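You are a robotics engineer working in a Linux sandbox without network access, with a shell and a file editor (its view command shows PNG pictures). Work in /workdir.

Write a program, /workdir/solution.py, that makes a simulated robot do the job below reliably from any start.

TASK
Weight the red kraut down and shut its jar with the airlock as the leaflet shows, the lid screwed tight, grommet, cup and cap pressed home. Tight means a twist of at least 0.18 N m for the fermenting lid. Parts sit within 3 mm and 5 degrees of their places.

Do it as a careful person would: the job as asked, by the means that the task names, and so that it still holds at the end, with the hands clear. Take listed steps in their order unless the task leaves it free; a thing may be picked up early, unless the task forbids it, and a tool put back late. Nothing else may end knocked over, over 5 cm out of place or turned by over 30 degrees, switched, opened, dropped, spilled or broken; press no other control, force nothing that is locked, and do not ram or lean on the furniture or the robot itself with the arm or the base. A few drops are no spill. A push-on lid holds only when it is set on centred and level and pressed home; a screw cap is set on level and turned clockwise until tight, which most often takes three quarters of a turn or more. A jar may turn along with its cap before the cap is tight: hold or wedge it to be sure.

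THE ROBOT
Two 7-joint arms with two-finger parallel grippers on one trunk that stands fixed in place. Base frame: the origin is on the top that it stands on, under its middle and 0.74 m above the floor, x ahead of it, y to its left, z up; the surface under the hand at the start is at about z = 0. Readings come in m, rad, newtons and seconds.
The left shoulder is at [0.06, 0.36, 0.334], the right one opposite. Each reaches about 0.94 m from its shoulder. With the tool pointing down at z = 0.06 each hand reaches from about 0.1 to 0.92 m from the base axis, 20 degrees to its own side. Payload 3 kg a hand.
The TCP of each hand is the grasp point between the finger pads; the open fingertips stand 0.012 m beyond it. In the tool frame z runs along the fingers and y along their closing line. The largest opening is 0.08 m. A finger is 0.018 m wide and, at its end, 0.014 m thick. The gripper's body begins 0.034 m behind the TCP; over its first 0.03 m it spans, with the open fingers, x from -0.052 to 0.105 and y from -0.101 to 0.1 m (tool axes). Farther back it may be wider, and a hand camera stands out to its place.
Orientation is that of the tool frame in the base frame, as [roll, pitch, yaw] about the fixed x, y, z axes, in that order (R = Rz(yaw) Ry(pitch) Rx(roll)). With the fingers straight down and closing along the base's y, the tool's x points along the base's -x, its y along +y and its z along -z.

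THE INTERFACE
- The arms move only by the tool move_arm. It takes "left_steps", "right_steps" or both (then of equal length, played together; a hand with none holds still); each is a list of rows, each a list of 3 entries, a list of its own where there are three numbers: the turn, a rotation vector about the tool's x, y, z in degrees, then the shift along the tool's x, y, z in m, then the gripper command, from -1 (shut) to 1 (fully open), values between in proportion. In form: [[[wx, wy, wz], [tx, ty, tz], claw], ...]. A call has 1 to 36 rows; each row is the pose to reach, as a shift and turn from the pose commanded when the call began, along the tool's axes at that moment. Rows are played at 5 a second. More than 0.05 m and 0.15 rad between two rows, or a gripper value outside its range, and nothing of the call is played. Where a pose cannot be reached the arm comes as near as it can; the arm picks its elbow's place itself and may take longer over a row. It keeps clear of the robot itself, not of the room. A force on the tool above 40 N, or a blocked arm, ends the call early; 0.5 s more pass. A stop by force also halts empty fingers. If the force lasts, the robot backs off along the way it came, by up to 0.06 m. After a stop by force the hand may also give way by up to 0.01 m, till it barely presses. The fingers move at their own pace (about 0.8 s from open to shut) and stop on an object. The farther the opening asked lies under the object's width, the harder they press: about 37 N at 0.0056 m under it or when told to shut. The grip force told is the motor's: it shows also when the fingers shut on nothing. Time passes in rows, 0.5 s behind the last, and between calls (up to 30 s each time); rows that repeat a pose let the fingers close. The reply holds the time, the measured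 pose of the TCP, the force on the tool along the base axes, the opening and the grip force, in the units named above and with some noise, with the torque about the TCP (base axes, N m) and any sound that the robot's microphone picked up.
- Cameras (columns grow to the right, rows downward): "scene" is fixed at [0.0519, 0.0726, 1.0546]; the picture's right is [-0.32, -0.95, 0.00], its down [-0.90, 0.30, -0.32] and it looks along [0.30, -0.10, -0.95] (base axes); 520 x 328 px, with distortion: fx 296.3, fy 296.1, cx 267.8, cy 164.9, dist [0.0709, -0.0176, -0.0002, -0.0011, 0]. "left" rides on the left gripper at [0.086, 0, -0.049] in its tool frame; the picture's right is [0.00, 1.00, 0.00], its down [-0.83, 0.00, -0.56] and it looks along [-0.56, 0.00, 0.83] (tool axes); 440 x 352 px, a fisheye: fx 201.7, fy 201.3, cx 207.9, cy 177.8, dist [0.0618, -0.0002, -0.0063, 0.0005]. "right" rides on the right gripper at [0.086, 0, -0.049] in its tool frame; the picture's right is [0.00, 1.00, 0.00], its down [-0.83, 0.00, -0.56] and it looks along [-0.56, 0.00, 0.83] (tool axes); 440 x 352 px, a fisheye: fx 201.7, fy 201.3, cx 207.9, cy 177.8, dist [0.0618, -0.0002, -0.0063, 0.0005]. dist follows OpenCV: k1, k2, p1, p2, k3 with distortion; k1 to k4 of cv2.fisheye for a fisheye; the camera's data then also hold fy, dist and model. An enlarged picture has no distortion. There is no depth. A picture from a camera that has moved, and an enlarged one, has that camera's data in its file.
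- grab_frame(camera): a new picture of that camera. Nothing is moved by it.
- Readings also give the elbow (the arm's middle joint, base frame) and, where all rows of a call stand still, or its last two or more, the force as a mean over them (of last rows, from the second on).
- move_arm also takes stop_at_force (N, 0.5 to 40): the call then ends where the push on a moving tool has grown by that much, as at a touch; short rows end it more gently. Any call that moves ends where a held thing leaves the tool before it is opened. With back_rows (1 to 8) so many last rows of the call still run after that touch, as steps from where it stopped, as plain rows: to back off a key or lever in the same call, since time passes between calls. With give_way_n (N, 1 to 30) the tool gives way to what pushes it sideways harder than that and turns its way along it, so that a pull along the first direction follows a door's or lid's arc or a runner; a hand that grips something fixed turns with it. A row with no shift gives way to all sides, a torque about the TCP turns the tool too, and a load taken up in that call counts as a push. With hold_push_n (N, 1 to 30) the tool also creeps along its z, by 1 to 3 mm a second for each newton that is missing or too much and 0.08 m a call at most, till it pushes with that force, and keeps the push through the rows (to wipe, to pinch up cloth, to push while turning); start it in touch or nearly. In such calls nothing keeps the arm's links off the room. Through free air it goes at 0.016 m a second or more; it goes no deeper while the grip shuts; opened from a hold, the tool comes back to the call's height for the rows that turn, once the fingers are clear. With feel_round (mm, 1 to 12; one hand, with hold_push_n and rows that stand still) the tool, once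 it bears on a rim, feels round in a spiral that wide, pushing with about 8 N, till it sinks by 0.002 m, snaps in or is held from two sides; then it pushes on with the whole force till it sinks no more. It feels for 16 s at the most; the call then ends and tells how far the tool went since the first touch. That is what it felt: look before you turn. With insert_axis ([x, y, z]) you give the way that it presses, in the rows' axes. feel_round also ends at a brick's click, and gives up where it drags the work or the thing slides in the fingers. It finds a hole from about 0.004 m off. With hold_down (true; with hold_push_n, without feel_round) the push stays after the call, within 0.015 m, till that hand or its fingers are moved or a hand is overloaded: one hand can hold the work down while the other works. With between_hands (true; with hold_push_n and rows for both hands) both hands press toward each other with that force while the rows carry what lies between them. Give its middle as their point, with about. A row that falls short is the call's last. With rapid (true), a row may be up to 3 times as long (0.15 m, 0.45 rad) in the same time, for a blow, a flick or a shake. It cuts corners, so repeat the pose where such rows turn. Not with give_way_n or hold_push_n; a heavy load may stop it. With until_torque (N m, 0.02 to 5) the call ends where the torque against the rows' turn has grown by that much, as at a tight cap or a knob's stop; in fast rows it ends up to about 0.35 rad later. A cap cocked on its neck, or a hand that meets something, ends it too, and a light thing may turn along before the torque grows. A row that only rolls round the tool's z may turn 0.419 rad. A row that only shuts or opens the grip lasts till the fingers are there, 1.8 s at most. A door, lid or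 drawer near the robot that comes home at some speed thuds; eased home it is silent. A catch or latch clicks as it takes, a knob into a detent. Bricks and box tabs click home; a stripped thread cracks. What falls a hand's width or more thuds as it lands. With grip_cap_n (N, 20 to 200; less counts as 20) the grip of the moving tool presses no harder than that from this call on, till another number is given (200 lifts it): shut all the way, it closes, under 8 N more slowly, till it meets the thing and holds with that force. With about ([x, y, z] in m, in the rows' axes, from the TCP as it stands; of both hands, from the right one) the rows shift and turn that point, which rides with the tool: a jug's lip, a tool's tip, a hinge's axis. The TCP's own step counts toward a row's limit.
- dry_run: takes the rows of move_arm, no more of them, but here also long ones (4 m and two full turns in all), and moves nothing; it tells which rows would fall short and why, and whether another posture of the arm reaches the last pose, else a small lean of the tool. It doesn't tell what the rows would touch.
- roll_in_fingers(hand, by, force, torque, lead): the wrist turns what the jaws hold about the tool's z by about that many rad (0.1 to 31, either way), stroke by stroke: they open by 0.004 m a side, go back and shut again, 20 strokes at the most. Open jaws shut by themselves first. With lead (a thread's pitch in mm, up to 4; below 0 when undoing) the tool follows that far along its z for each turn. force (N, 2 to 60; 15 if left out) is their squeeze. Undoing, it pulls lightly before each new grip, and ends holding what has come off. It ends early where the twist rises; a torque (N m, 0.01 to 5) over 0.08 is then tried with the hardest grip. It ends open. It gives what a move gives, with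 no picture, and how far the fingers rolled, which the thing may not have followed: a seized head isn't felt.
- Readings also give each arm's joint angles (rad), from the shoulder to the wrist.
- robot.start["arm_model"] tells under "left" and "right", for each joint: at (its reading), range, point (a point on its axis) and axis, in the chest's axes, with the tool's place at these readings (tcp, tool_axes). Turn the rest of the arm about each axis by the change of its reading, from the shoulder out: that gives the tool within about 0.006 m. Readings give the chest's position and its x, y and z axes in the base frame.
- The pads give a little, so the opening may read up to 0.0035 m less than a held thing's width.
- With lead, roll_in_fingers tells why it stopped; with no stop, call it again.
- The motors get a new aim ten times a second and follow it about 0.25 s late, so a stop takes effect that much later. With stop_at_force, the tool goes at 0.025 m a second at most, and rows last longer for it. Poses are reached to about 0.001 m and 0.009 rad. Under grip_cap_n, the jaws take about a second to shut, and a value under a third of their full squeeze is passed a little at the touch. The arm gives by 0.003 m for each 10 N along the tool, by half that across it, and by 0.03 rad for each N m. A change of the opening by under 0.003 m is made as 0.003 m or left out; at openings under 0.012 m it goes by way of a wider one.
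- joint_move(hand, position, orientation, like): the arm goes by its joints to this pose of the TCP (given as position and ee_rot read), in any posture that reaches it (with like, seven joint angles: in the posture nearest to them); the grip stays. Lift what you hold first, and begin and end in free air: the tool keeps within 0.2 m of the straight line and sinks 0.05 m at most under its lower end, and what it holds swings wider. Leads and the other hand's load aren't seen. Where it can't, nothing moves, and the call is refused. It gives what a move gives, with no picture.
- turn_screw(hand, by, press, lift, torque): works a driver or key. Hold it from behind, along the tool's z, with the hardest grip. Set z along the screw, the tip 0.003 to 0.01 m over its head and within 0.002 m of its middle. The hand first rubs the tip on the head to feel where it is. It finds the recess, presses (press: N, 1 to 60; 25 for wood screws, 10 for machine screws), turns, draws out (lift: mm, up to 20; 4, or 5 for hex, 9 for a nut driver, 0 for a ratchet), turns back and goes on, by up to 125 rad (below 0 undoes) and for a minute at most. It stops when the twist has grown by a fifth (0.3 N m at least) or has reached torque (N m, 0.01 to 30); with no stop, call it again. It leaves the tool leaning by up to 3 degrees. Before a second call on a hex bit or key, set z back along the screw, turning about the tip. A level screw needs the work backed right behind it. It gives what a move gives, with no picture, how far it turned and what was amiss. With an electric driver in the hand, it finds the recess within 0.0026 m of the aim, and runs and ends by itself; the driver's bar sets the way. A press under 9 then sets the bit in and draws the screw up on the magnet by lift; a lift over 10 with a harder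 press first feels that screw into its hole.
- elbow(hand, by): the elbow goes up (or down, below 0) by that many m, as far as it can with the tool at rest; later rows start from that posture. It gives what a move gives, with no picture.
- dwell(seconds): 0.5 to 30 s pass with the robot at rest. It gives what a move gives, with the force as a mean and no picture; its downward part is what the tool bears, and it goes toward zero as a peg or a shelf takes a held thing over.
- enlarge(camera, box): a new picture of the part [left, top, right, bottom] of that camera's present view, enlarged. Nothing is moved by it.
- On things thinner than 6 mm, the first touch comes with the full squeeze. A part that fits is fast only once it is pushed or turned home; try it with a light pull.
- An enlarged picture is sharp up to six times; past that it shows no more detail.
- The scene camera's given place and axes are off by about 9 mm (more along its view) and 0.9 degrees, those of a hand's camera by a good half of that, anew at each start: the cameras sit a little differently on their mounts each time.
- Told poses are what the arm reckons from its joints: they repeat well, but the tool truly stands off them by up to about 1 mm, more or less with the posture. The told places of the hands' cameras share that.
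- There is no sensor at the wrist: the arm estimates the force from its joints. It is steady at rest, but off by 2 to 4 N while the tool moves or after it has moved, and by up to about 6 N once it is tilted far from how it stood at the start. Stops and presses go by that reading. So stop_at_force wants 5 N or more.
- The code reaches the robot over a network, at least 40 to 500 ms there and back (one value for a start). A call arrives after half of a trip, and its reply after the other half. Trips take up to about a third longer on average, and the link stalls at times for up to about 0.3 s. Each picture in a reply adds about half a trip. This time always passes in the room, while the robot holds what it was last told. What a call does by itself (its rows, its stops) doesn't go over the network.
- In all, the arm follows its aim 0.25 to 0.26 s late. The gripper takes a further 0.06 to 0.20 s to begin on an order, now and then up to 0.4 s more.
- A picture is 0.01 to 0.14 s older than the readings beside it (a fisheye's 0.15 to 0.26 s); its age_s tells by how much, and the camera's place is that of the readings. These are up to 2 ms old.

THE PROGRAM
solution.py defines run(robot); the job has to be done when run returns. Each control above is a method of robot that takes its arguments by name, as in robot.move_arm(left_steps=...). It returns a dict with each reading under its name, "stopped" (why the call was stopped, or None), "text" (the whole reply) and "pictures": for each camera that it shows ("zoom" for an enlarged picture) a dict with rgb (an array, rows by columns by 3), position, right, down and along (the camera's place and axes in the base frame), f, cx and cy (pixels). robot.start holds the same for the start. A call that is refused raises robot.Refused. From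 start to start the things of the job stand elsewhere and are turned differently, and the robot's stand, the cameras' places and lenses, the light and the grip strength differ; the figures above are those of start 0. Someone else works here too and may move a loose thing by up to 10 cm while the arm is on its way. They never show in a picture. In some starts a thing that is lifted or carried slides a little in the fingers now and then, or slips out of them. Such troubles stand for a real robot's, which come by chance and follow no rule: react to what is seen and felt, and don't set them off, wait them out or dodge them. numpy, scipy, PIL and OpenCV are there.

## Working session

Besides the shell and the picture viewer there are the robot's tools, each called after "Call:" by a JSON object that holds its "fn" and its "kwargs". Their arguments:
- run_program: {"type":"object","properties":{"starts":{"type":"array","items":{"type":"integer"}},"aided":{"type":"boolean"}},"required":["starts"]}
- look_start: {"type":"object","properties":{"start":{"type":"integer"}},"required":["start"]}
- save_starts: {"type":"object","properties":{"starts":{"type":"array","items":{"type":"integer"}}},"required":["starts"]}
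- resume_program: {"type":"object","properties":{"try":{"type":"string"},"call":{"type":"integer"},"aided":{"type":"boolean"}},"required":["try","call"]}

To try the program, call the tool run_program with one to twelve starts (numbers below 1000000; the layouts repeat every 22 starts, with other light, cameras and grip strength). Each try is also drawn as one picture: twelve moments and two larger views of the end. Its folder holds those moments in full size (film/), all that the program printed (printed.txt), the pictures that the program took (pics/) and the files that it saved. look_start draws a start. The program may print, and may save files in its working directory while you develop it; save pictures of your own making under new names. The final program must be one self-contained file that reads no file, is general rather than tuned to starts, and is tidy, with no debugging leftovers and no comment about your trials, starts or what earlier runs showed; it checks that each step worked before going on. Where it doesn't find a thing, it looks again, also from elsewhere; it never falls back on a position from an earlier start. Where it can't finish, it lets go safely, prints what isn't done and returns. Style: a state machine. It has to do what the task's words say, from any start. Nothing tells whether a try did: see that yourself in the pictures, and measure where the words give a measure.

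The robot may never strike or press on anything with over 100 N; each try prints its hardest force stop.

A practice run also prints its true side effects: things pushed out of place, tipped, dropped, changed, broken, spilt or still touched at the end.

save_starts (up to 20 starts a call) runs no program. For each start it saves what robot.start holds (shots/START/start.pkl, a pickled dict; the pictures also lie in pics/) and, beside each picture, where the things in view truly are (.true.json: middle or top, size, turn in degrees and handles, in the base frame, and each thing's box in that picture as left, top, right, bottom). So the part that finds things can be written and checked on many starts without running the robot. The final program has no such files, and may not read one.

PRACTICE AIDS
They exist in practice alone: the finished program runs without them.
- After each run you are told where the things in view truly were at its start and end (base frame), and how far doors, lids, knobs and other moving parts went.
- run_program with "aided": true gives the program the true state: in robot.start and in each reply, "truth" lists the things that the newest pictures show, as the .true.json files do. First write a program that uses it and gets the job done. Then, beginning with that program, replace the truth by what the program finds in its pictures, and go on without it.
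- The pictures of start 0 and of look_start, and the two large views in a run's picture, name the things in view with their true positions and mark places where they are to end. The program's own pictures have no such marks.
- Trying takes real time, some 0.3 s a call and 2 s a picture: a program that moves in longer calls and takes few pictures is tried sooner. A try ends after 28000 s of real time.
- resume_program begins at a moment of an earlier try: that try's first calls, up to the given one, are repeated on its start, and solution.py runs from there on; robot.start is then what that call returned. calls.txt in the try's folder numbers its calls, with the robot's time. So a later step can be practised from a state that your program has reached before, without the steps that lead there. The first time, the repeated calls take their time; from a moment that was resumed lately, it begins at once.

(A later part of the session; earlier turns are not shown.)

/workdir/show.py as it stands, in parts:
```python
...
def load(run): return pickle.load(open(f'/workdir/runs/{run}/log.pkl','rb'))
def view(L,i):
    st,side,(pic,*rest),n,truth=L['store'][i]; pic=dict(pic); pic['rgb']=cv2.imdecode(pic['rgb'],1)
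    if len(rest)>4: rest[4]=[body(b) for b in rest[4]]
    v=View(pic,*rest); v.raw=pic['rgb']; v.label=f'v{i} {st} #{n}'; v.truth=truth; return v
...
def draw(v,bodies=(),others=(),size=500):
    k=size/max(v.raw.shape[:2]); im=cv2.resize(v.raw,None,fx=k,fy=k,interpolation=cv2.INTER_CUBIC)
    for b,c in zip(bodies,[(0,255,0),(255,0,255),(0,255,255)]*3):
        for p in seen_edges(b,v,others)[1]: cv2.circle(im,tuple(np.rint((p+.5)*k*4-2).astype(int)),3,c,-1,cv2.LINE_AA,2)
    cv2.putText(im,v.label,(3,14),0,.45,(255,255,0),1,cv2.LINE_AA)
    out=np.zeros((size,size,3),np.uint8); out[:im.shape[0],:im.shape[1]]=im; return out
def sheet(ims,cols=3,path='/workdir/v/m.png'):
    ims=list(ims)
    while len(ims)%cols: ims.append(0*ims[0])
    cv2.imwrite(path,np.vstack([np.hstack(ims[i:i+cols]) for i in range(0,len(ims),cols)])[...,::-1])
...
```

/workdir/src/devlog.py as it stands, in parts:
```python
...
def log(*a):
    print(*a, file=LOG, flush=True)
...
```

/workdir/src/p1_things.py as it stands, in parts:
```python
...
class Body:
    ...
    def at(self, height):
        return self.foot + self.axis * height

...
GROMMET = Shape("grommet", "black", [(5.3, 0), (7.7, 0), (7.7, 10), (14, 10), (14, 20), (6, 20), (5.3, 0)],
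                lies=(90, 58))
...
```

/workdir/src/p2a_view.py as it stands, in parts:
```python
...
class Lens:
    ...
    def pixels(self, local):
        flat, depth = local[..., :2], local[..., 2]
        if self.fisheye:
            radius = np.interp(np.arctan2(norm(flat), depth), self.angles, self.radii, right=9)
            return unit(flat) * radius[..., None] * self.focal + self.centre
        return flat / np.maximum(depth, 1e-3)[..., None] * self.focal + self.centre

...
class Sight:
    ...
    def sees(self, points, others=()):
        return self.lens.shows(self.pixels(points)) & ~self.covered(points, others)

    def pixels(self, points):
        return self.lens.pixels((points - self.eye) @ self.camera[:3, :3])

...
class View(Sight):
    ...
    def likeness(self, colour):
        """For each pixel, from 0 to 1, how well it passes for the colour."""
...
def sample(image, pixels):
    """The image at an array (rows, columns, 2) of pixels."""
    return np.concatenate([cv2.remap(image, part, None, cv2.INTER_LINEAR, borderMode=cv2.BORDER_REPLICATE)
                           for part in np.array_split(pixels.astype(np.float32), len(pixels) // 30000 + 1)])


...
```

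```bash
cd /workdir; d=$(ls -d runs/*_start50 | tail -1); echo $d; grep -c RES $d/log.txt; grep -E "RES|limit" $d/log.txt | tail -8 | ./sq 220; grep -m2 "stop_at" $d/log.txt | ./sq 200
```

```text
runs/052_start50
63
RES 56 stopped in row 22 (right hand): the force on the tool change [201.8 -67. 136.8] [-0.3 -0.8 1.9]
RES 57 stopped in row 23 (right hand): the force on the tool change [201.8 -67.3 136.9] [0.2 0.2 0.3]
RES 58 stopped in row 22 (right hand): the force on the tool change [202.1 -66.7 136.8] [-0.1 -0.3 -0.3]
RES 59 stopped in row 20 (right hand): the force on the tool change [201.4 -67.7 136.8] [ 0. -0.4 -0.2]
RES 60 stopped in row 23 (right hand): the force on the tool change [202.3 -67.6 136.8] [-0.9 -0.7 1.9]
RES 61 stopped in row 21 (right hand): the force on the tool change [202. -67.2 136.8] [-0.3 -0.4 1.6]
 #380 t772 r move 35r [ 0. 0. 17.] c80 stop_at_force=26 -> [202.1 -67.2 136.9] F[-1.2 -0.9 0.8] Tz0.01 w80.0 g0 stopped in row 8 (right hand): the force on the tool passed its limit at 40 N 
RES 62 stopped in row 8 (right hand): the force on the tool passed [202.1 -67.2 136.9] [-1.2 -0.9 0.8]
 #190 t287 r move 10r [ 0. -0. 14.] c80 stop_at_force=6 -> [202. -66.6 141. ] F[ 1.5 1.1 -0.4] Tz0.12 w80.0 g0 TOUCH r8
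 #191 t293 r move 36r [ 0. -0. 18.] c80 stop_at_force=26 -> [201.8 -66.4 136.8] F[ 0.1 -1.2 1.8] Tz0.11 w80.0 g0 TOUCH r24
```

```bash
cd /workdir && cat src/p5_lookout.py
```

```text
# ---------------------------------------------------------------- looking

class Lookout:
    """Looks for things and measures them, and keeps the rig's knowledge of the table up to date."""

    SURVEY = ((0.33, 0.3), (0.26, 0.1), (0.36, 0.42))       # x and outward y of each hand
    MOVED = 0.13                                            # how far off a moved thing is looked for
    TABLE = (0, BOARD)                                      # levels of the table and of the boards

    def __init__(self, rig):
        self.rig, self.bodies = rig, rig.bodies
        self.leaflet = self.ground = None
        self.stack = [JAR]                                  # the jar and the parts that are home on it
        self.measured = set()                               # shapes whose pose is more than a sighting

    @property
    def guide(self):
        """The part of the stack whose edges show best where it stands."""
        return LID if LID in self.stack else JAR

    def hiding(self, place, *but, within=0.15):
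        """What may hide a place from a camera."""
        return [self.leaflet] + [
            body for shape, body in self.bodies.items() if shape not in but
            and (shape in self.stack or shape in self.measured) and norm(body.foot[:2] - place[:2]) < within]

    def loose(self):
        held = [hand.load.shape for hand in self.rig.hands if hand.load]
        return [shape for shape in (*PARTS, STAND) if shape not in self.stack + held]

    def stack_points(self):
        return np.vstack([self.bodies[shape].points() for shape in self.stack])

    def on_jar(self, body):
        return norm((body.middle - self.bodies[JAR].foot)[:2]) < 1.5 * JAR.radius and body.middle[2] > 0.07

    def survey(self):
        """Looks over the whole table with both hands, from other places each time; returns the views."""
        rig, views = self.rig, []
        for hand in sorted(rig.hands, key=lambda hand: hand is not rig.busy):
            rig.take_turn(hand)
            for x, y in self.SURVEY:
                jitter = rig.rng.uniform(-1, 1, 3) * [0.05, 0.04, 0.012] * bool(self.ground)
                yaws = np.array([0, 15, -15, 35, -35])
                places = [x, hand.outward * y, 0.33] + jitter + np.outer([0, 0.04], UP)[:, None]
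                tools = pose(pointing_down(yaws, 22), places).reshape(-1, 4, 4)
                rig.go(hand, tools, np.r_[abs(yaws) / 15, abs(yaws) / 15 + 3])
                if not hand.calibrated and not hand.load:
                    hand.calibrate_camera()
                views.append(hand.view())
        self.leaflet = Leaflet.find(views) or self.leaflet
        if not self.leaflet or not all(hand.calibrated for hand in rig.hands):
            raise Setback("the leaflet or the fingers are not made out")
        self.find_stack(views, (0.3, 0), 0.3)
        self.ground = Ground(views, [self.leaflet, self.bodies[JAR]])
        rig.fixtures = np.vstack([self.leaflet.points(), self.ground.points()])
        for shape in self.loose():
            old = self.bodies.get(shape)
            for place in self.sight(shape, views)[:1]:
                if not old or (norm(old.middle - place) > 0.03 and not self.on_jar(old)):
                    self.suppose(Body(shape, [*place[:2], BOARD]))
        return views

    def suppose(self, body):
        """Notes where a thing probably is."""
        self.bodies[body.shape] = body
        self.measured.discard(body.shape)

    def know(self, body):
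        """Notes where a thing has been measured. A lid that is down round the neck has the jar right under it."""
        if body.shape is LID and self.on_jar(body) and body.foot[2] < JAR.height - 0.004 and body.tilt < 4:
            self.move_stack(body.foot - self.bodies[JAR].foot)
        self.bodies[body.shape] = body
        self.measured.add(body.shape)

    def sight(self, shape, views, centre=(0.38, 0), span=(0.32, 0.65), level=0.025):
        """Places on a level where the views suggest the shape."""
        return sightings(shape, views, centre, span, level, self.hiding(np.zeros(3), shape, within=np.inf))

    def find_stack(self, views, centre, span):
        """Finds the jar by the topmost broad things in it or on it, and moves the stack there."""
        jar, known = self.bodies.get(JAR, Body(JAR, np.zeros(3))), JAR in self.bodies
        broad = [self.bodies[shape] for shape in PARTS if shape in self.bodies and shape.radius > 0.03]
        marks = [jar, *(body for body in broad if body.shape in self.stack)][-1:]
        marks += [body for body in broad if body.shape not in self.stack and self.on_jar(body)]
        others, offsets = [self.leaflet], []
        for mark in marks:
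            places = sightings(mark.shape, views, centre, span, 0.11 if mark is jar else mark.middle[2], others)
            if any(norm(place[:2] - mark.foot[:2]) < 0.012 for place in places[:1]):
                return
            guide = mark if mark.shape is LID else jar
            fits = list(filter(None, [known and measure(guide, views, STANDING, others)]))
            if fits and guide.shape is LID:
                return
            fits += [slide(guide.moved(shift((place - mark.foot) * [1, 1, 0])), views, 0.03, others)
                     for place in places[:2]]
            share = 0.3 if guide is jar else 0.53
            offsets += [(merit(body, views, others, share), body.foot - guide.foot) for body in fits]
        score, offset = max(offsets, key=lambda entry: entry[0], default=(-np.inf, None))
        if score < (0 if known else -9):
            raise Setback("the jar is not found")
        self.bodies[JAR] = jar
        self.move_stack(offset)

    def move_stack(self, offset):
        """Shifts the jar over the table, with all that is on it."""
        for shape in [shape for shape, body in self.bodies.items() if shape in self.stack or self.on_jar(body)]:
            self.bodies[shape] = self.bodies[shape].moved(shift(offset * [1, 1, 0]))

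    def look_at(self, body, distance, leans, earlier=(), hands=None):
        """Aims a camera at a body, from another side than the earlier views; returns the hand."""
        rig = self.rig
        yaw, lean = grid(np.arange(0, 360, 15), leans).T
        others = self.hiding(body.middle, body.shape, within=0.25)
        marks = body.points()[::len(body.shape.points) // 24]
        ways = []
        for hand in hands or rig.hands:
            tools = pose(pointing_down(yaw, lean), body.middle) @ shift(-carry(hand.mount, UP[None] * distance)[0])
            eyes = (tools @ hand.mount)[:, :3, 3]
            bearing = unit((eyes - body.middle) * [1, 1, 0])
            costs = 0.05 * abs(lean - leans[0]) + 8 * np.array(
                [Sight(hand.lens, tool, hand.mount, OPEN).covered(marks, others).mean() for tool in tools])
            for view in earlier:
                costs += 3 * np.maximum(bearing @ unit(view.eye - body.middle), 0)
            if earlier:
                costs += 10 * norm(body.axis[:2]) * (1 - abs(unit(eyes - body.middle) @ body.axis))
            ways += [(*way, hand) for way in itertools.islice(rig.ranked(hand, tools, costs, each=1), 4)]
        trouble = NoWay(f"no camera can be aimed at the {body.shape.name}")
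        for _, _, posture, hand in sorted(ways, key=lambda way: way[0] + 2 * (way[3] is not rig.busy)):
            try:
                rig.take_turn(hand)
                rig.travel(hand, posture)
                hand.rest()
                return hand
            except NoWay as no_way:
                trouble = no_way
        raise trouble

    def find(self, seat):
        """Measures the part for a seat: where it was last seen, or else wherever a new survey suggests it."""
        shape, last = seat.shape, self.bodies.get(seat.shape)
        if last and self.on_jar(last):
            if self.inspect(last, seat):
                return
            last = Body(shape, [*last.foot[:2], BOARD])
        with contextlib.suppress(NoWay):
            if last and self.inspect(last):
                return
        self.bodies.pop(shape, None)
        known = self.bodies[JAR].foot
        for place in self.sight(shape, self.survey()):
            with contextlib.suppress(NoWay):
                if self.inspect(Body(shape, [*place[:2], BOARD])):
                    return
        seat = seat.moved(shift(self.bodies[JAR].foot - known))
        self.suppose(seat)
        if not self.inspect(seat, seat):
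            del self.bodies[shape]
            raise Setback("it is not found")

    def inspect(self, body, seat=None):
        """Looks closely for a part on the table or, given its seat, on the jar; tells whether it is there."""
        shape = body.shape
        self.measured.discard(shape)
        wide = [self.look_at(body, 0.24, (25, 10, 40)).view()]
        if seat:
            self.find_stack(wide, body.middle, self.MOVED)
            levels = min(seat.foot[2], JAR.height), self.stack_points()[:, 2].max()
            places = self.sight(shape, wide, self.bodies[JAR].foot, JAR.radius, levels[1] + 0.005)
        else:
            levels, places = self.TABLE, self.sight(shape, wide, body.middle, self.MOVED)
        for place in places[:2]:
            body = identify(shape, wide, place, self.hiding(place, shape), levels)[0]
            if overlap(body, wide, self.hiding(place, shape)) > 0.3:
                break
        else:
            return False
        self.bodies[shape], close = body, []
        while len(close) < 4:
            hand = self.look_at(body, 0.17, (0, -10, 15, 30), close or wide)
            close.append(hand.view(body))
            if len(wide) < 2:
                wide.append(hand.view())
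            others = self.hiding(body.middle, shape)
            body, margin = identify(shape, close + wide[:1], body.middle, others, levels)
            if self.leaflet.covers(body.middle) or not confirmed(body, close[-1:], others):
                if len(close) > 1:
                    return False
            elif margin > 0.013:
                break
        self.know(body)
        self.update_neighbours(body, wide)
        return True

    def update_neighbours(self, part, views):
        for shape in self.loose():
            old = self.bodies.get(shape)
            if shape is part.shape or not old or norm(old.middle - part.middle) > 0.2:
                continue
            others = self.hiding(old.middle, shape)
            if shape in self.measured and overlap(old, views, others) > 0.5:
                continue
            for place in self.sight(shape, views, old.middle, self.MOVED)[:1]:
                body = identify(shape, views, place, self.hiding(place, shape), self.TABLE)[0]
                if overlap(body, views, self.hiding(place, shape)) > 0.35:
                    self.know(body)

    def measure_load(self, squeezed):
        """Measures how the load sits in the fingers, and which end is which; tells whether it is made out."""
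        hand = self.rig.busy
        views, axes = [hand.view(hand.held(), squeezed)], hand.tool[:3, :3]
        prior = stiffness([0.002, 0.0005, 0.003], [1, 4, 1], axes)
        fits = []
        for angle in np.radians([0, 12, -12, 25, -25, 40, -40]):
            guess = hand.load.moved(hand.tool @ pose(turn(Y, angle)))
            body = measure(guess, views, prior, (), 0.012, (axes[:, 0], axes[:, 2]))
            if body:
                swung = degrees_between(body.axis, hand.held().axis)
                fits.append((np.divide(*evidence(body, views)) - 0.003 * swung, body))
                if fits[0][0] > 0.65:
                    break
        if fits:
            body = max(fits, key=lambda entry: entry[0])[1]
            flipped = Body.around(body.shape, body.middle, -body.axis)
            if merit(flipped, views, share=0.5) > merit(body, views, share=0.5) + 0.016:
                body = flipped
            hand.load = body.moved(inverse(hand.tool))
        return bool(fits)

    def measure_base(self, shape, views):
        """Fits a part of the stack to the views, and moves the whole stack with it; tells whether it is there."""
        old = self.bodies[shape]
        body = measure(old, views, STANDING, self.hiding(old.foot, shape), 0.012)
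        if body:
            self.move_stack(body.foot - old.foot)
        return bool(body)

    def measure_set(self, shape):
        """Measures a part that has been set on the jar, and the stack under it, from two sides."""
        body, views, stack_views = self.bodies[shape], [], []
        for leans in ((25, 35, 15), (-5, 5, 15)):
            hand = self.look_at(body, 0.17, leans, views, [self.rig.busy])
            views.append(hand.view(body))
            stack_views.append(hand.view(self.bodies[self.guide]))
        body = measure(body, views, stiffness(0.004, 4), self.hiding(body.foot, shape), 0.01)
        if not body:
            raise Setback("it is not where it was set")
        self.know(body)
        self.measure_base(self.guide, stack_views)
        self.know(body)
```

```bash
cd /workdir && cat src/p2b_find.py; grep -E "grommet|^== (prep|note)" runs/043_start49/log.txt | head -24 | ./sq 200
```

```text
# ---------------------------------------------------------------- finding and measuring

def stiffness(shift_spread, turn_degrees, axes=np.eye(3)):
    """Prior rows for a fit: how far a body may shift along, and turn about, the given axes."""
    spreads = np.r_[np.broadcast_to(shift_spread, 3), np.radians(np.broadcast_to(turn_degrees, 3))]
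    return np.kron(np.eye(2), axes.T) / spreads[:, None]


LOOSE = stiffness([0.03, 0.03, 0.005], 12)
STANDING = stiffness([0.01, 0.01, 0.0007], 0.3)


def seen_edges(body, view, others):
    """The body's edge points that the view shows, with their pixels, normals and slopes."""
    points, tangents = body.edges(view.eye, max(6 / view.scale(body.middle), 0.001))
    keep = np.isinf(body.first_hit(points, unit(view.eye - points), 0.0005)) & view.sees(points, others)
    return (points[keep], *view.normals(points[keep], tangents[keep]))


def outline_misses(body, view, pixels, normals, reach):
    """For edge points on the body's outline, the offset to where its colour ends, and how clearly."""
    inside = [np.isfinite(body.first_hit(view.eye[None], view.rays(pixels + side * normals))) for side in (-1, 1)]
    offsets = np.linspace(-1.5, 1.5, 37) * max(reach, 4)
    sums = np.cumsum(profiles(view.likeness(body.shape.colour), pixels, normals, offsets), 1)
    drop = (2 * sums[:, 5:-5] - sums[:, :-10] - sums[:, 10:]) / 5 * (1.0 * inside[0] - inside[1])[:, None]
    return peaks(np.maximum(drop, 0), (offsets[5:-5] + offsets[6:-4]) / 2)


def fit(body, views, prior, reaches, others=()):
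    """The body moved onto its edges in the views: by colour while the reach is long, then by contrast."""
    start = body
    for reach in MM * np.array(reaches):
        rows, misses, weights = [np.zeros((0, 6))], [[]], [[]]
        for view in views:
            points, pixels, normals, slope = seen_edges(body, view, others)
            scale = view.scale(body.middle)
            if len(points) < 8:
                continue
            if reach > 0.0026:
                miss, strength = outline_misses(body, view, pixels, normals, reach * scale)
                weight = ramp(strength, 0.15, 0.5)
            else:
                miss, strength = nearest_edges(view.rgb, pixels, normals, max(reach * scale, 1.5))
                weight = ramp(strength, 3, 20)
            rows.append(np.c_[slope, np.cross(points - body.middle, slope)] / scale)
            misses.append(miss / scale)
            weights.append(weight * 30 / max(len(points), 60))
        drift = np.r_[body.middle - start.middle, np.cross(start.axis, body.axis)]
        step = robust_step(np.vstack(rows), np.concatenate(misses), reach / 3, prior, drift, np.concatenate(weights))[0]
        body = Body.around(body.shape, body.middle + step[:3], Rotation.from_rotvec(step[3:]).apply(body.axis))
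    return body


FAR, NEAR, FINE = (14, 10, 7, 4, 3), (5, 3), (2, 1.4, 1, 0.7, 0.6)


def slide(body, views, span, others=(), axes=(X, Y)):
    """The body shifted along two axes, by up to span, to where its edges meet the most in the views."""
    while span > 0.0015:
        step = max(span / 12, 0.0004)
        offsets = grid(*[spaced(-span, span, step)] * 2) @ np.array(axes)
        score = -1e-3 * norm(offsets)
        for view in views:
            points, _, normals, _ = seen_edges(body, view, others)
            if len(points):
                pick = slice(None, None, len(points) // 120 + 1)
                pixels = view.pixels(points[pick] + offsets[:, None])
                score = score + view.edge_strength(pixels, normals[pick], 0.5 * step * view.scale(body.middle)).mean(1)
        body, span = body.moved(shift(offsets[score.argmax()])), step
    return body


def evidence(body, views, others=()):
    """Length of the body's edges that the views confirm, and of all that they ought to show."""
    found = total = 1e-6
    for view in views:
        _, pixels, normals, _ = seen_edges(body, view, others)
        scale = view.scale(body.middle)
        if len(pixels):
            slack = max(0.0005 * scale, 1)
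            miss, strength = nearest_edges(view.rgb, pixels, normals, 2.5 * slack)
            found += (ramp(strength, 3, 12) * ramp(abs(miss), 1.5 * slack, 0.7 * slack)).sum() * max(6 / scale, 0.001)
            total += len(pixels) * max(6 / scale, 0.001)
    return found, total


def merit(body, views, others=(), share=0.3):
    """Length of confirmed edge, less a share of all that ought to show."""
    return np.dot(evidence(body, views, others), [1, -share])


def overlap(body, views, others=()):
    """How well the body's silhouette and the patch of its colour cover each other, from 0 to 1."""
    both = either = 1e-6
    for view in views:
        sight = body.middle - view.eye
        fan = grid(*[np.linspace(-1.15, 1.15, 36) * body.shape.reach] * 2) @ np.array(across(unit(sight)))
        rays = unit(sight + fan[norm(fan) < 1.15 * body.shape.reach])
        depth = body.first_hit(view.eye[None], rays)
        points = view.eye + rays * np.where(np.isfinite(depth), depth, norm(sight) + 0.1)[:, None]
        like, on = view.at(view.likeness(body.shape.colour), points), np.isfinite(depth)
        seen = view.sees(points, others)
        both, either = both + (like * on)[seen].sum(), either + np.maximum(like, on)[seen].sum()
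    return both / either * (either > 20)


def confirmed(body, views, others=()):
    found, total = evidence(body, views, others)
    return found / total > 0.45 and total > 0.02 and (body.shape is JAR or overlap(body, views, others) > 0.25)


def measure(body, views, prior, others=(), span=0.008, axes=(X, Y)):
    """A body that is about where it is thought to be, fitted to the views; None if they don't bear it out."""
    best = fit(body, views, prior, FINE, others)
    if np.divide(*evidence(best, views, others)) < 0.8:
        starts = slide(body, views, span, others, axes), fit(body, views, prior, NEAR, others)
        fits = [best] + [fit(start, views, prior, FINE, others) for start in starts]
        best = max(fits, key=lambda fitted: merit(fitted, views, others))
    return best if confirmed(best, views, others) else None


def colour_share(views, points, colour, others):
    """For each point, how well it passes for the colour, as a mean over the views that show it."""
    seen = np.array([view.sees(points, others) for view in views])
    like = np.array([view.at(view.likeness(colour), points) for view in views])
    return (like * seen).sum(0) / np.maximum(seen.sum(0), 1)


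def sightings(shape, views, centre, span, height, others=()):
    """Places on a level, the likeliest first, where the views show a patch of the shape's colour and size."""
    step = 0.003
    xs, ys = (np.arange(middle - half, middle + half, step) for middle, half in zip(centre, np.broadcast_to(span, 2)))
    points = grid(xs, ys, [height])
    inner, outer = {JAR: (0, 0.04), SEAL: (0.038, 0.048)}.get(shape, (0, shape.radius))
    beyond = outer + 0.006 if shape in (JAR, SEAL) else shape.reach + 0.004
    radius = norm(grid(*[np.arange(-30, 31) * step] * 2)).reshape(61, 61)
    kernel = 0
    for sign, ring in ((1, (radius >= inner) & (radius < outer)), (-1, abs(radius - beyond - 0.005) < 0.005),
                       (-0.5, radius < inner - 0.008)):
        kernel = kernel + sign * ring / max(ring.sum(), 1)
    mean = colour_share(views, points, shape.colour, others).reshape(len(xs), len(ys))
    score = cv2.filter2D(mean, -1, kernel, borderType=cv2.BORDER_CONSTANT).ravel()
    places = []
    while len(places) < 4 and score.max() > 0.12:
        places.append(points[score.argmax()])
        score[norm(points - places[-1]) < max(shape.reach, 0.025)] = 0
    return places


def identify(shape, views, place, others, levels):
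    """How a loose part lies near a place, on something between two levels.

    Returns the best fit, and by what length of edge it beats those that point another way."""
    def resting(axis, level):
        body = Body.around(shape, place, axis)
        return body.moved(shift(UP * (level - body.lowest())))

    sideways = [turn(UP, np.radians(yaw)) @ turn(Y, np.radians(tilt)) @ UP
                for tilt in shape.lies for yaw in range(0, 360, 30)]
    rough = [fit(resting(axis, np.mean(levels)), views, LOOSE, FAR, others) for axis in [UP, -UP, *sideways]]
    rough.sort(key=lambda body: -overlap(body, views, others))
    guesses = [Body.around(shape, body.middle, body.axis * sign) for body in rough[:3] for sign in (1, -1)]
    guesses += [resting(UP * sign, level) for sign in (1, -1) for level in spaced(*levels, 0.012)]
    sharp = [view for view in views if view.scale(place) > 0.45 * max(each.scale(place) for each in views)]
    scored = []
    for guess in guesses:
        body = fit(slide(guess, views, 0.015, others), views, LOOSE, FINE, others)
        afloat = max(abs(body.lowest() - np.clip(body.lowest(), *levels)) - 0.004, 0) / 0.01
        afloat += max(min(abs(body.tilt - [0, 90, 180, *shape.lies])) - 22, 0) / 15
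        girth = 2 * np.pi * shape.radius * len(views)
        scored.append((merit(body, sharp, others, 0.4) + girth * (overlap(body, views, others) - 0.5 * afloat), body))
    best, body = max(scored, key=lambda entry: entry[0])
    return body, best - max((score for score, rival in scored if rival.axis @ body.axis < 0.7), default=0)


class Leaflet:
    """The leaflet, a wedge that leans away from the robot: the middle of its front edge, and its turn."""

    HALF_WIDTH, DEPTH, HEIGHT, SETBACK = 0.21, 0.193, 0.265, 0.15

    def __init__(self, x, y, yaw):
        self.frame = pose(turn(UP, yaw), [x, y, 0])

    @classmethod
    def find(cls, views):
        """The pose at which the face is white inside its lower edge and its sides, and not outside."""
        up_face = unit([cls.SETBACK, 0, cls.HEIGHT])
        along, rising = spaced(-0.19, 0.19, 0.02)[:, None] * Y, spaced(0.02, 0.14, 0.02)[:, None] * up_face
        rim = np.vstack([along, rising + Y * cls.HALF_WIDTH, rising - Y * cls.HALF_WIDTH])
        inward = np.repeat([up_face, -Y, Y], [len(along), len(rising), len(rising)], 0)
        best = np.array([0.48, 0, 0])
        for span, step in (([0.14, 0.3, 0.12], [0.01, 0.02, 0.06]), ([0.012, 0.024, 0.06], [0.003, 0.004, 0.015])):
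            trials = best + grid(*(spaced(-half, half, size) for half, size in zip(span, step)))
            frames = pose(turn(UP, trials[:, 2]), trials * [1, 1, 0])
            score = 0
            for view, sign in itertools.product(views, (1, -1)):
                points = carry(frames, rim + sign * inward * 1.5 * step[0]).reshape(-1, 3)
                white = (view.at(view.likeness("paper"), points) - 0.5) * view.sees(points)
                score = score + sign * white.reshape(len(trials), -1).mean(1)
            best = trials[score.argmax()]
        return cls(*best) if score.max() > 0.1 * len(views) else None

    def first_hit(self, origins, directions):
        normal = self.frame[:3, :3] @ unit([-self.HEIGHT, 0, self.SETBACK])
        t = (self.frame[:3, 3] - origins) @ normal / (directions @ normal + 1e-9)
        _, y, z = carry(inverse(self.frame), origins + directions * t[:, None]).T
        return np.where((t > 0) & (abs(y) < self.HALF_WIDTH + 0.005) & (z > 0) & (z < self.HEIGHT), t, np.inf)

    def covers(self, point):
        """Whether a point lies behind the face: what seems to be there is only printed on it."""
        return np.isfinite(self.first_hit(point[None], UP[None])[0])

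    def points(self):
        front = grid([0], spaced(-self.HALF_WIDTH, self.HALF_WIDTH, 0.012), spaced(0, self.HEIGHT, 0.012))
        back = front + np.outer(self.DEPTH - (self.DEPTH - self.SETBACK) * front[:, 2] / self.HEIGHT, X)
        front = front + np.outer(self.SETBACK * front[:, 2] / self.HEIGHT, X)
        return carry(self.frame, np.vstack([front, back, (front + back) / 2]))


class Ground:
    """The height of what covers the table, cell by cell: the boards, and cloth that lies about."""

    CELL, CORNER, CLOTH = 0.003, np.array([0, -0.81]), 0.075

    def __init__(self, views, others):
        self.heights = np.zeros((230, 500), np.float32)
        self.cells = grid(*map(np.arange, self.heights.shape)) * self.CELL + self.CORNER
        for colour, level, top in (("wood", BOARD, BOARD), ("blue", 0.03, self.CLOTH)):
            share = colour_share(views, np.c_[self.cells, np.full(len(self.cells), level)], colour, others)
            patches = np.uint8(share > 0.5).reshape(self.heights.shape)
            for operation, size in ((cv2.MORPH_OPEN, 3), (cv2.MORPH_CLOSE, 17), (cv2.MORPH_OPEN, 7)):
                patches = cv2.morphologyEx(patches, operation, np.ones((size, size)))
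            for outline in cv2.findContours(patches, cv2.RETR_EXTERNAL, cv2.CHAIN_APPROX_SIMPLE)[0]:
                if cv2.contourArea(outline) * self.CELL ** 2 > 0.01:
                    corners = cv2.boxPoints(cv2.minAreaRect(outline)) if colour == "wood" else cv2.convexHull(outline)
                    cv2.fillConvexPoly(self.heights, np.rint(corners).astype(np.int32), top)
        inward = cv2.distanceTransform(np.uint8(self.heights > 2 * BOARD), cv2.DIST_L2, 3) * self.CELL
        self.heights = cv2.dilate(np.minimum(self.heights, 2 * BOARD + 1.2 * inward), np.ones((3, 3)))

    def level(self, points):
        index = np.rint((points[..., :2] - self.CORNER) / self.CELL).astype(int)
        return self.heights[tuple(np.moveaxis(np.clip(index, 0, np.array(self.heights.shape) - 1), -1, 0))]

    def gap(self, points):
        return (points[..., 2] - self.level(points)).min(-1)

    def points(self):
        points = np.c_[self.cells, self.heights.ravel()]
        return points[points[:, 2] > 2 * BOARD][::7]
== prepare packing disc cpu0 
== note packing disc cpu16 it is no longer where it was
== find grommet cpu50 
== note grommet cpu66 it is not found
== recover grommet cpu66 
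== find grommet cpu66 
 F51 identify grommet v[95] foot [ 330.4 -510.9 21. ] tilt 83.9 moved [ 7.4 -18.9 6. ] 83.9deg q0.67 o0.04 err [-138.7 -255.5 12.1] tilt 0 margin 60
== note grommet cpu82 it is not found
== recover grommet cpu82 
== find grommet cpu82 
 F52 identify grommet v[103] foot [ 323.5 -556.1 18.8] tilt 98.7 moved [-14.5 -25.1 3.8] 98.7deg q0.59 o0.06 err [-145.2 -301.5 7.3] tilt 0 margin 11
== note grommet cpu99 it is not found
== recover grommet cpu99 
== find grommet cpu99 
 F53 identify grommet v[113] foot [ 391.3 -560.1 17.3] tilt 80.1 moved [11.3 6.9 2.3] 80.1deg q0.67 o0.17 err [ -93.6 -316.2 9.1] tilt 0 margin 14
== note grommet cpu116 it is not found
== recover grommet cpu116 
== find grommet cpu116 
 F54 identify grommet v[123] foot [ 391.6 -570. 22.3] tilt 120.4 moved [11.6 -6. 7.3] 120.4deg q0.51 o0.14 err [ -93.1 -313.6 7.2] tilt 0 margin 9
== note grommet cpu146 it is not found
== recover grommet cpu146 
== find grommet cpu146 
== note grommet cpu161 it is not found
== recover grommet cpu161 
```

```bash
cd /workdir && python3 - <<'E'
import show, numpy as np
from show import *
L=load('043_start49')
ims=[]; g=np.array([[0.478,-0.251,0.012]])
for i in range(80,104):
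    v=view(L,i)
    p=v.pixels(g)[0]
    if v.raw.shape[1]==440 and 0<p[0]<440 and 0<p[1]<352 and len(ims)<6:
        print(i,v.label,p, v.at(v.likeness(GROMMET.colour),g), v.sees(g))
        im=draw(v,size=500); cv2.circle(im,tuple(np.rint(p*500/440).astype(int)),14,(255,0,255),1); ims.append(im[:400])
sheet(ims,3)
E
sed -n 90,111p src/p1_things.py; grep -n "def likeness" -A32 src/p2a_view.py; grep -n "COLOURS" -A14 src/p2a_view.py | head -40
```

```text
80 v80 find grommet #371 [281.49170674 227.17142297] [0.61830723] [ True]
81 v81 find grommet #374 [402.79622193 137.84974799] [0.29718944] [ True]
82 v82 find grommet #377 [387.51730434 180.51820643] [0.37190032] [ True]
83 v83 find grommet #380 [381.37687813 195.2436393 ] [0.07021602] [ True]
84 v84 find grommet #383 [374.87407554 126.50078085] [0.26451102] [ True]
85 v85 find grommet #387 [ 69.37754562 242.12678118] [0.09589026] [ True]
        return carry(self.frame, np.vstack(points)), np.vstack(tangents) @ self.frame[:3, :3].T


# Profiles in millimetres.
JAR = Shape("jar", "magenta", [(0, 0), (59.2, 0), (59.2, 10), (57, 10), (57, 91.5), (46.7, 102), (46.7, 122),
                               (42.8, 122), (42.8, 102), (53, 91), (53, 88.5), (0, 88.5)])
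DISC = Shape("packing disc", "green", [(0, 0), (40.9, 0), (40.9, 3.4), (6, 3.4), (6, 28.2), (4.5, 30), (0, 30)])
WEIGHT = Shape("weight", "blue", [(6.9, 0), (38.4, 0), (38.4, 12), (17, 12), (17, 28), (6.9, 28), (6.9, 0)])
SEAL = Shape("seal", "orange", [(39, 0), (42, 0), (42, 8), (46.9, 8), (46.9, 10.5), (39, 10.5), (39, 0)])
LID = Shape("lid", "white", [(49, 0), (51.8, 0), (51.8, 20), (24, 20), (24, 40), (8.6, 40), (8.6, 17), (49, 17),
                             (49, 0)])
GROMMET = Shape("grommet", "black", [(5.3, 0), (7.7, 0), (7.7, 10), (14, 10), (14, 20), (6, 20), (5.3, 0)],
                lies=(90, 58))
CUP = Shape("cup", "white", [(0, 0), (4.6, 0), (4.6, 19), (17.5, 19), (17.5, 41.1), (17.5, 42.5), (17.5, 58.4),
                             (14.7, 58.4), (14.7, 22), (4.6, 22), (4.6, 66), (0, 66)], lies=(90,))
BELL = Shape("bell", "yellow", [(7.2, 0), (9.5, 0), (9.5, 37.5), (0, 37.5), (0, 35), (6.1, 35), (6.1, 1.3), (7.2, 0)],
             lies=(90,))
CAP = Shape("cap", "red", [(18, 0), (20.9, 0), (20.9, 24), (0, 24), (0, 22), (18, 22), (18, 0)], lies=(90,))
STAND = Shape("cup's stand", "brown", [(6.5, 0), (15, 0), (15, 20), (6.5, 20), (6.5, 0)])
PARTS = (DISC, WEIGHT, SEAL, LID, GROMMET, CUP, BELL, CAP)


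115:    def likeness(self, colour):
116-        """For each pixel, from 0 to 1, how well it passes for the colour."""
117-        if colour not in self.maps:
118-            hue, saturation, value = np.moveaxis(cv2.cvtColor(self.rgb, cv2.COLOR_RGB2HSV), -1, 0)
119-            red, green, blue = np.moveaxis(self.rgb, -1, 0) / np.maximum(value, 1)
120-            if colour in ("white", "paper"):
121-                like = ramp(green - (red + blue) / 2, 0.04, 0.02) * ramp(red - blue, 0.16, 0.08)
122-                like = like * (ramp(value, 115, 145) if colour == "white" else ramp(value, 70, 95))
123-            elif colour == "black":
124-                like = ramp(value, 85, 62) * ramp(green - blue, 0.06, 0) * ramp(saturation, 0.42, 0.27)
125-            else:
126-                middle, width, least = HUES[colour]
127-                like = (ramp(abs((hue - middle + 180) % 360 - 180), width + 3, width - 3)
128-                        * ramp(saturation, least - 0.07, least + 0.07) * ramp(value, 20, 40))
129-                if colour == "wood":
130-                    like = like * ramp(saturation, 0.6, 0.5)
131-            self.maps[colour] = like.astype(np.float32)
132-        return self.maps[colour]
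133-
134-    def edge_strength(self, pixels, normals, blur):
135-        """From 0 to 1, how clearly an edge square to the normals passes each pixel (rows, columns, 2)."""
136-        blur = max(round(blur), 1)
137-        if blur not in self.maps:
138-            down, right = np.gradient(cv2.GaussianBlur(self.rgb, (0, 0), blur), axis=(0, 1))
139-            self.maps[blur] = np.stack([dot(right, right) - dot(down, down), 2 * dot(right, down),
140-                                        dot(right, right) + dot(down, down)], -1) * (2.5 * blur) ** 2
141-        even, odd, power = np.moveaxis(sample(self.maps[blur], pixels), -1, 0)
142-        x, y = normals.T
143-        square = np.maximum(even * (x * x - y * y) + odd * 2 * x * y - 0.6 * power, 0) / 0.4
144-        return np.sqrt(square) / (np.sqrt(power) + 25) * self.lens.shows(pixels)
145-
146-    def at(self, image, points):
147-        return sample(image, self.pixels(points)[:, None])[:, 0]
```

View /workdir/v/m.png

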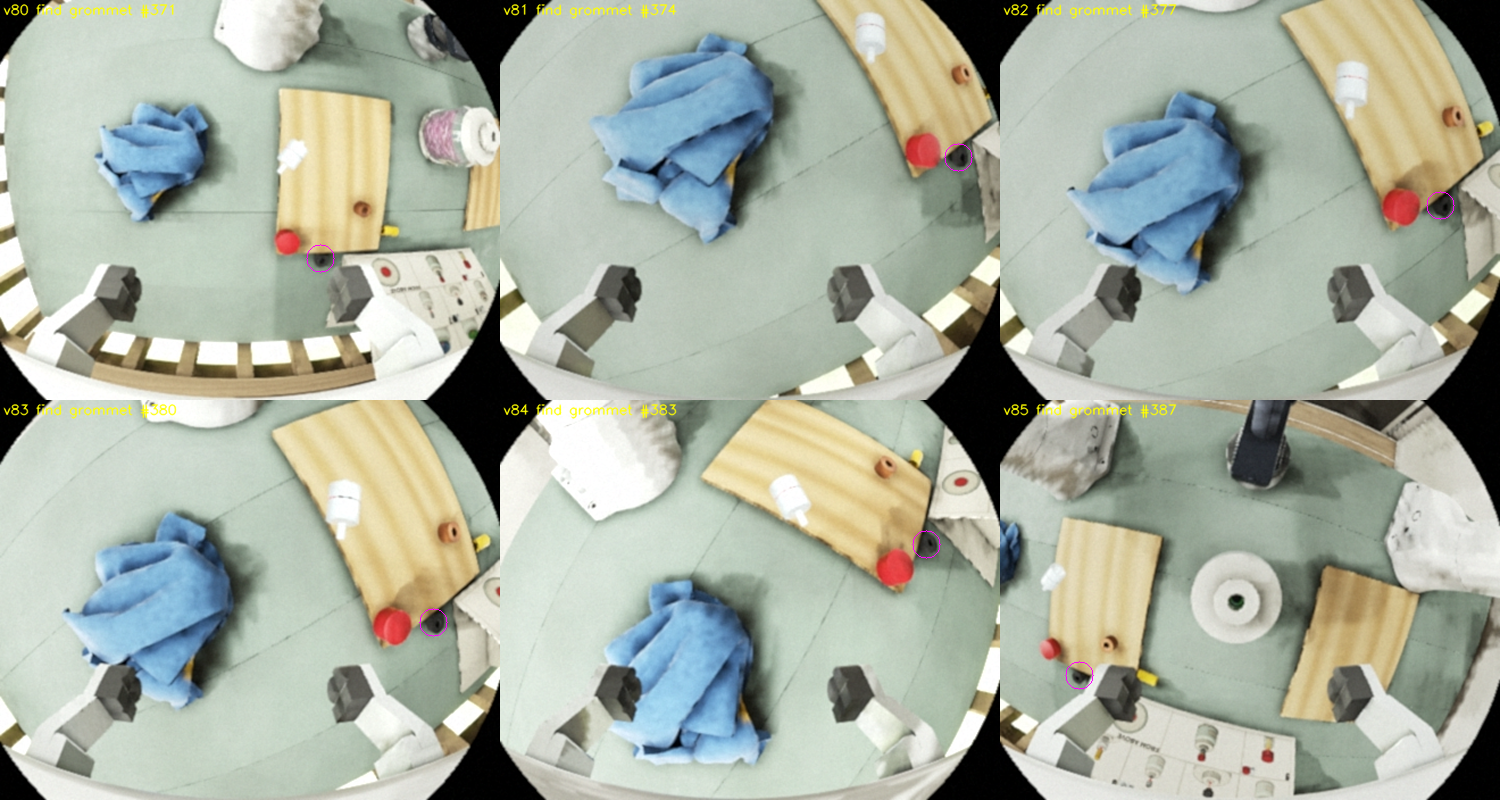

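```bash
cd /workdir && sed -n 78,114p src/p2a_view.py && cat > /tmp/surv.py <<'E'
import sys,glob,pickle; sys.path.insert(0,'/workdir')
from show import *
out=[]
for f in sorted(glob.glob('/workdir/runs/0[2-4]*/log.pkl')):
    run=f.split('/')[-2]
    try: L=load(run)
    except Exception as e: continue
    st=L['store']
    idx=[i for i,s in enumerate(st) if s[0].startswith('prepare')]
    if len(idx)<6: continue
    truth=st[idx[-1]][4]
    if 'rubber grommet' not in truth or len(st[idx[-1]][2])<6: continue
    out.append((run,dict(store=[st[i] for i in idx]),truth))
pickle.dump(out,open('/tmp/surveys.pkl','wb')); print(len(out),[len(o[1]['store']) for o in out])
for run,L,truth in out:
    g=np.array(truth['rubber grommet']['centre']); cols=[]
    for i in range(len(L['store'])):
        v=view(L,i); pts=g+np.array([[0.008,0,0.006],[-0.008,0,0.006],[0,0.008,0.006],[0,-0.008,0.006]])
        if v.sees(pts).all(): cols.append(np.median(sample(v.rgb,v.pixels(pts)[:,None])[:,0],0).round().astype(int).tolist())
    print(run,g,cols[-4:])
E
python3 /tmp/surv.py
```

```text
        back = inverse(self.tool)
        eye = carry(back, self.eye[None])[0]
        boxes = gripper_boxes(self.opening)[:5] + MM * np.array([[-1.2, -1.2, -1.2], [1.2, 1.2, 1.2]])
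        boxes[4, 1, 0] = 0.018
        sight = carry(back, points) - eye + 1e-9
        hidden = sight[:, 2] < -1.4 * sight[:, 0]
        t = (boxes - eye) / sight[hidden, None, None]
        enter, leave = np.minimum(t[:, :, 0], t[:, :, 1]).max(-1), np.maximum(t[:, :, 0], t[:, :, 1]).min(-1)
        hidden[hidden] = ((enter < leave) & (enter < 1) & (leave > 0)).any(1)
        for body in (*others, *self.carried):
            hidden |= body.first_hit(self.eye[None], unit(points - self.eye)) < norm(points - self.eye) - 0.0015
        return hidden

    def normals(self, points, tangents):
        """Pixels of edge points, their normals, and how far they move along these for a shift."""
        pixels = self.pixels(points)
        slope = (self.pixels(points[:, None] + 1e-5 * np.eye(3)) - pixels[:, None]) / 1e-5
        normals = unit((tangents[..., None] * slope).sum(1))[:, ::-1] * [-1, 1]
        return pixels, normals, dot(slope, normals[:, None])


class View(Sight):
    """A picture from a hand's camera."""

    def __init__(self, picture, tool, mount, opening, gain=1.0, carried=()):
        super().__init__(Lens(picture), tool, mount, opening, carried)
        self.rgb = cv2.GaussianBlur((picture["rgb"] * gain).astype(np.float32), (0, 0), 0.7)
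        self.maps = {}

    def balance(self):
        """Gains that make the white fingers grey and bring the table's brightness to 128."""
        links = np.vstack([(FINGER_WHITE + Y * self.opening / 2) * [1, side, 1] for side in (1, -1)])
        white = np.median(self.at(self.rgb, carry(self.tool, links)), 0)
        table = grid(spaced(0.1, 0.45, 0.01), spaced(-0.6, 0.6, 0.01), [0])
        table = self.at(self.rgb, table[self.sees(table)])
        return white.mean() / white * 128 / np.median(table, 0).mean()

42 [8, 8, 8, 8, 8, 8, 8, 8, 8, 8, 8, 8, 8, 8, 8, 8, 8, 8, 8, 8, 8, 8, 8, 8, 8, 8, 8, 8, 8, 8, 8, 8, 8, 8, 8, 8, 8, 8, 8, 8, 8, 8]
025_start0 [ 0.257 -0.387  0.01 ] [[41, 42, 42], [30, 30, 30], [37, 39, 39], [39, 39, 40]]
025_start1 [ 0.328 -0.31   0.02 ] [[62, 63, 63], [49, 49, 49], [40, 39, 38], [54, 53, 53]]
025_start14 [ 0.285 -0.408  0.02 ] [[50, 54, 55], [47, 48, 48], [34, 34, 33], [47, 47, 47]]
025_start17 [ 0.269 -0.381  0.01 ] [[36, 39, 43], [26, 28, 31], [29, 32, 34], [42, 44, 49]]
025_start3 [ 0.336 -0.291  0.02 ] [[56, 56, 61], [45, 45, 49], [44, 44, 49], [38, 39, 41]]
025_start5 [ 0.478 -0.251  0.01 ] [[41, 47, 50], [35, 37, 40], [32, 33, 35], [34, 37, 39]]
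025_start6 [ 0.432 -0.252  0.02 ] [[65, 67, 73], [51, 52, 54], [39, 39, 39], [29, 30, 31]]
025_start9 [ 0.26  -0.344  0.02 ] [[59, 55, 52], [49, 47, 46], [62, 61, 60], [49, 48, 47]]
026_start0 [ 0.257 -0.387  0.01 ] [[38, 40, 38], [27, 28, 28], [29, 32, 31], [35, 35, 35]]
026_start1 [ 0.328 -0.31   0.02 ] [[59, 60, 61], [46, 46, 46], [39, 38, 37], [53, 52, 52]]
026_start10 [ 0.322 -0.353  0.01 ] [[48, 49, 52], [45, 47, 50], [47, 49, 51], [53, 54, 58]]
026_start11 [ 0.356 -0.248  0.02 ] [[56, 59, 59], [51, 52, 54], [32, 33, 34], [52, 53, 54]]
026_start12 [ 0.353 -0.243  0.02 ] [[43, 44, 44], [47, 48, 48], [43, 43, 44], [43, 43, 44]]
026_start14 [ 0.285 -0.408  0.02 ] [[53, 57, 59], [50, 51, 51], [33, 33, 33], [46, 46, 46]]
026_start17 [ 0.269 -0.381  0.01 ] [[28, 30, 34], [20, 22, 24], [28, 33, 34], [30, 32, 36]]
026_start2 [ 0.432 -0.11   0.01 ] [[30, 33, 36], [29, 31, 34], [54, 55, 58], [32, 33, 34]]
026_start3 [ 0.336 -0.291  0.02 ] [[51, 50, 55], [40, 41, 44], [51, 52, 57], [38, 38, 41]]
026_start4 [ 0.423 -0.201  0.02 ] [[39, 39, 40], [39, 40, 42], [45, 45, 46], [30, 30, 30]]
026_start7 [ 0.344 -0.322  0.02 ] [[56, 61, 62], [43, 43, 44], [35, 34, 34], [43, 43, 45]]
026_start8 [ 0.324 -0.26   0.02 ] [[53, 53, 54], [49, 49, 50], [47, 46, 49], [46, 47, 50]]
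027_start13 [ 0.275 -0.296  0.02 ] [[47, 50, 56], [44, 46, 50], [35, 36, 38], [48, 50, 55]]
027_start15 [ 0.438 -0.174  0.02 ] [[24, 25, 26], [24, 23, 25], [27, 27, 28], [50, 48, 49]]
027_start16 [ 0.262 -0.434  0.02 ] [[48, 45, 43], [38, 38, 37], [51, 51, 51], [55, 54, 55]]
027_start18 [ 0.263 -0.298  0.02 ] [[56, 57, 60], [59, 57, 59], [53, 52, 53], [51, 51, 51]]
027_start19 [ 0.403 -0.137  0.02 ] [[63, 65, 68], [45, 45, 45], [46, 45, 45], [30, 29, 29]]
027_start22 [ 0.257 -0.387  0.01 ] [[33, 36, 38], [32, 33, 36], [29, 33, 33], [44, 46, 48]]
027_start23 [ 0.328 -0.31   0.02 ] [[53, 48, 47], [58, 56, 55], [50, 47, 45], [45, 43, 40]]
027_start39 [ 0.269 -0.381  0.01 ] [[47, 50, 51], [37, 39, 41], [42, 46, 46], [45, 48, 49]]
030_start24 [ 0.432 -0.11   0.01 ] [[38, 38, 39], [41, 40, 41], [55, 52, 51], [40, 40, 40]]
030_start25 [ 0.336 -0.291  0.02 ] [[54, 52, 52], [44, 44, 45], [42, 42, 43], [39, 40, 41]]
030_start27 [ 0.478 -0.251  0.01 ] [[22, 21, 22], [24, 24, 23], [28, 27, 26], [41, 41, 42]]
030_start28 [ 0.432 -0.252  0.02 ] [[53, 51, 49], [48, 46, 44], [37, 35, 34], [27, 25, 23]]
030_start29 [ 0.344 -0.322  0.02 ] [[59, 59, 61], [42, 42, 43], [51, 54, 56], [44, 46, 49]]
030_start31 [ 0.261 -0.344  0.02 ] [[51, 53, 55], [41, 43, 44], [48, 50, 53], [49, 50, 52]]
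030_start34 [ 0.353 -0.243  0.02 ] [[49, 52, 53], [51, 52, 53], [40, 41, 41], [42, 42, 43]]
030_start36 [ 0.285 -0.408  0.02 ] [[49, 53, 59], [50, 49, 50], [47, 46, 46], [42, 41, 43]]
043_start44 [ 0.257 -0.387  0.01 ] [[34, 40, 41], [30, 34, 35], [61, 72, 71], [45, 47, 50]]
043_start49 [ 0.478 -0.251  0.01 ] [[45, 44, 41], [34, 33, 31], [42, 41, 40], [38, 36, 34]]
043_start50 [ 0.432 -0.252  0.02 ] [[40, 45, 50], [39, 42, 45], [33, 34, 36], [34, 36, 40]]
043_start51 [ 0.344 -0.322  0.02 ] [[43, 45, 47], [34, 35, 36], [43, 45, 47], [40, 42, 43]]
043_start56 [ 0.353 -0.243  0.02 ] [[57, 60, 66], [42, 44, 47], [34, 36, 39], [42, 44, 47]]
043_start58 [ 0.285 -0.408  0.02 ] [[55, 58, 63], [50, 50, 53], [50, 50, 52], [59, 59, 63]]
```

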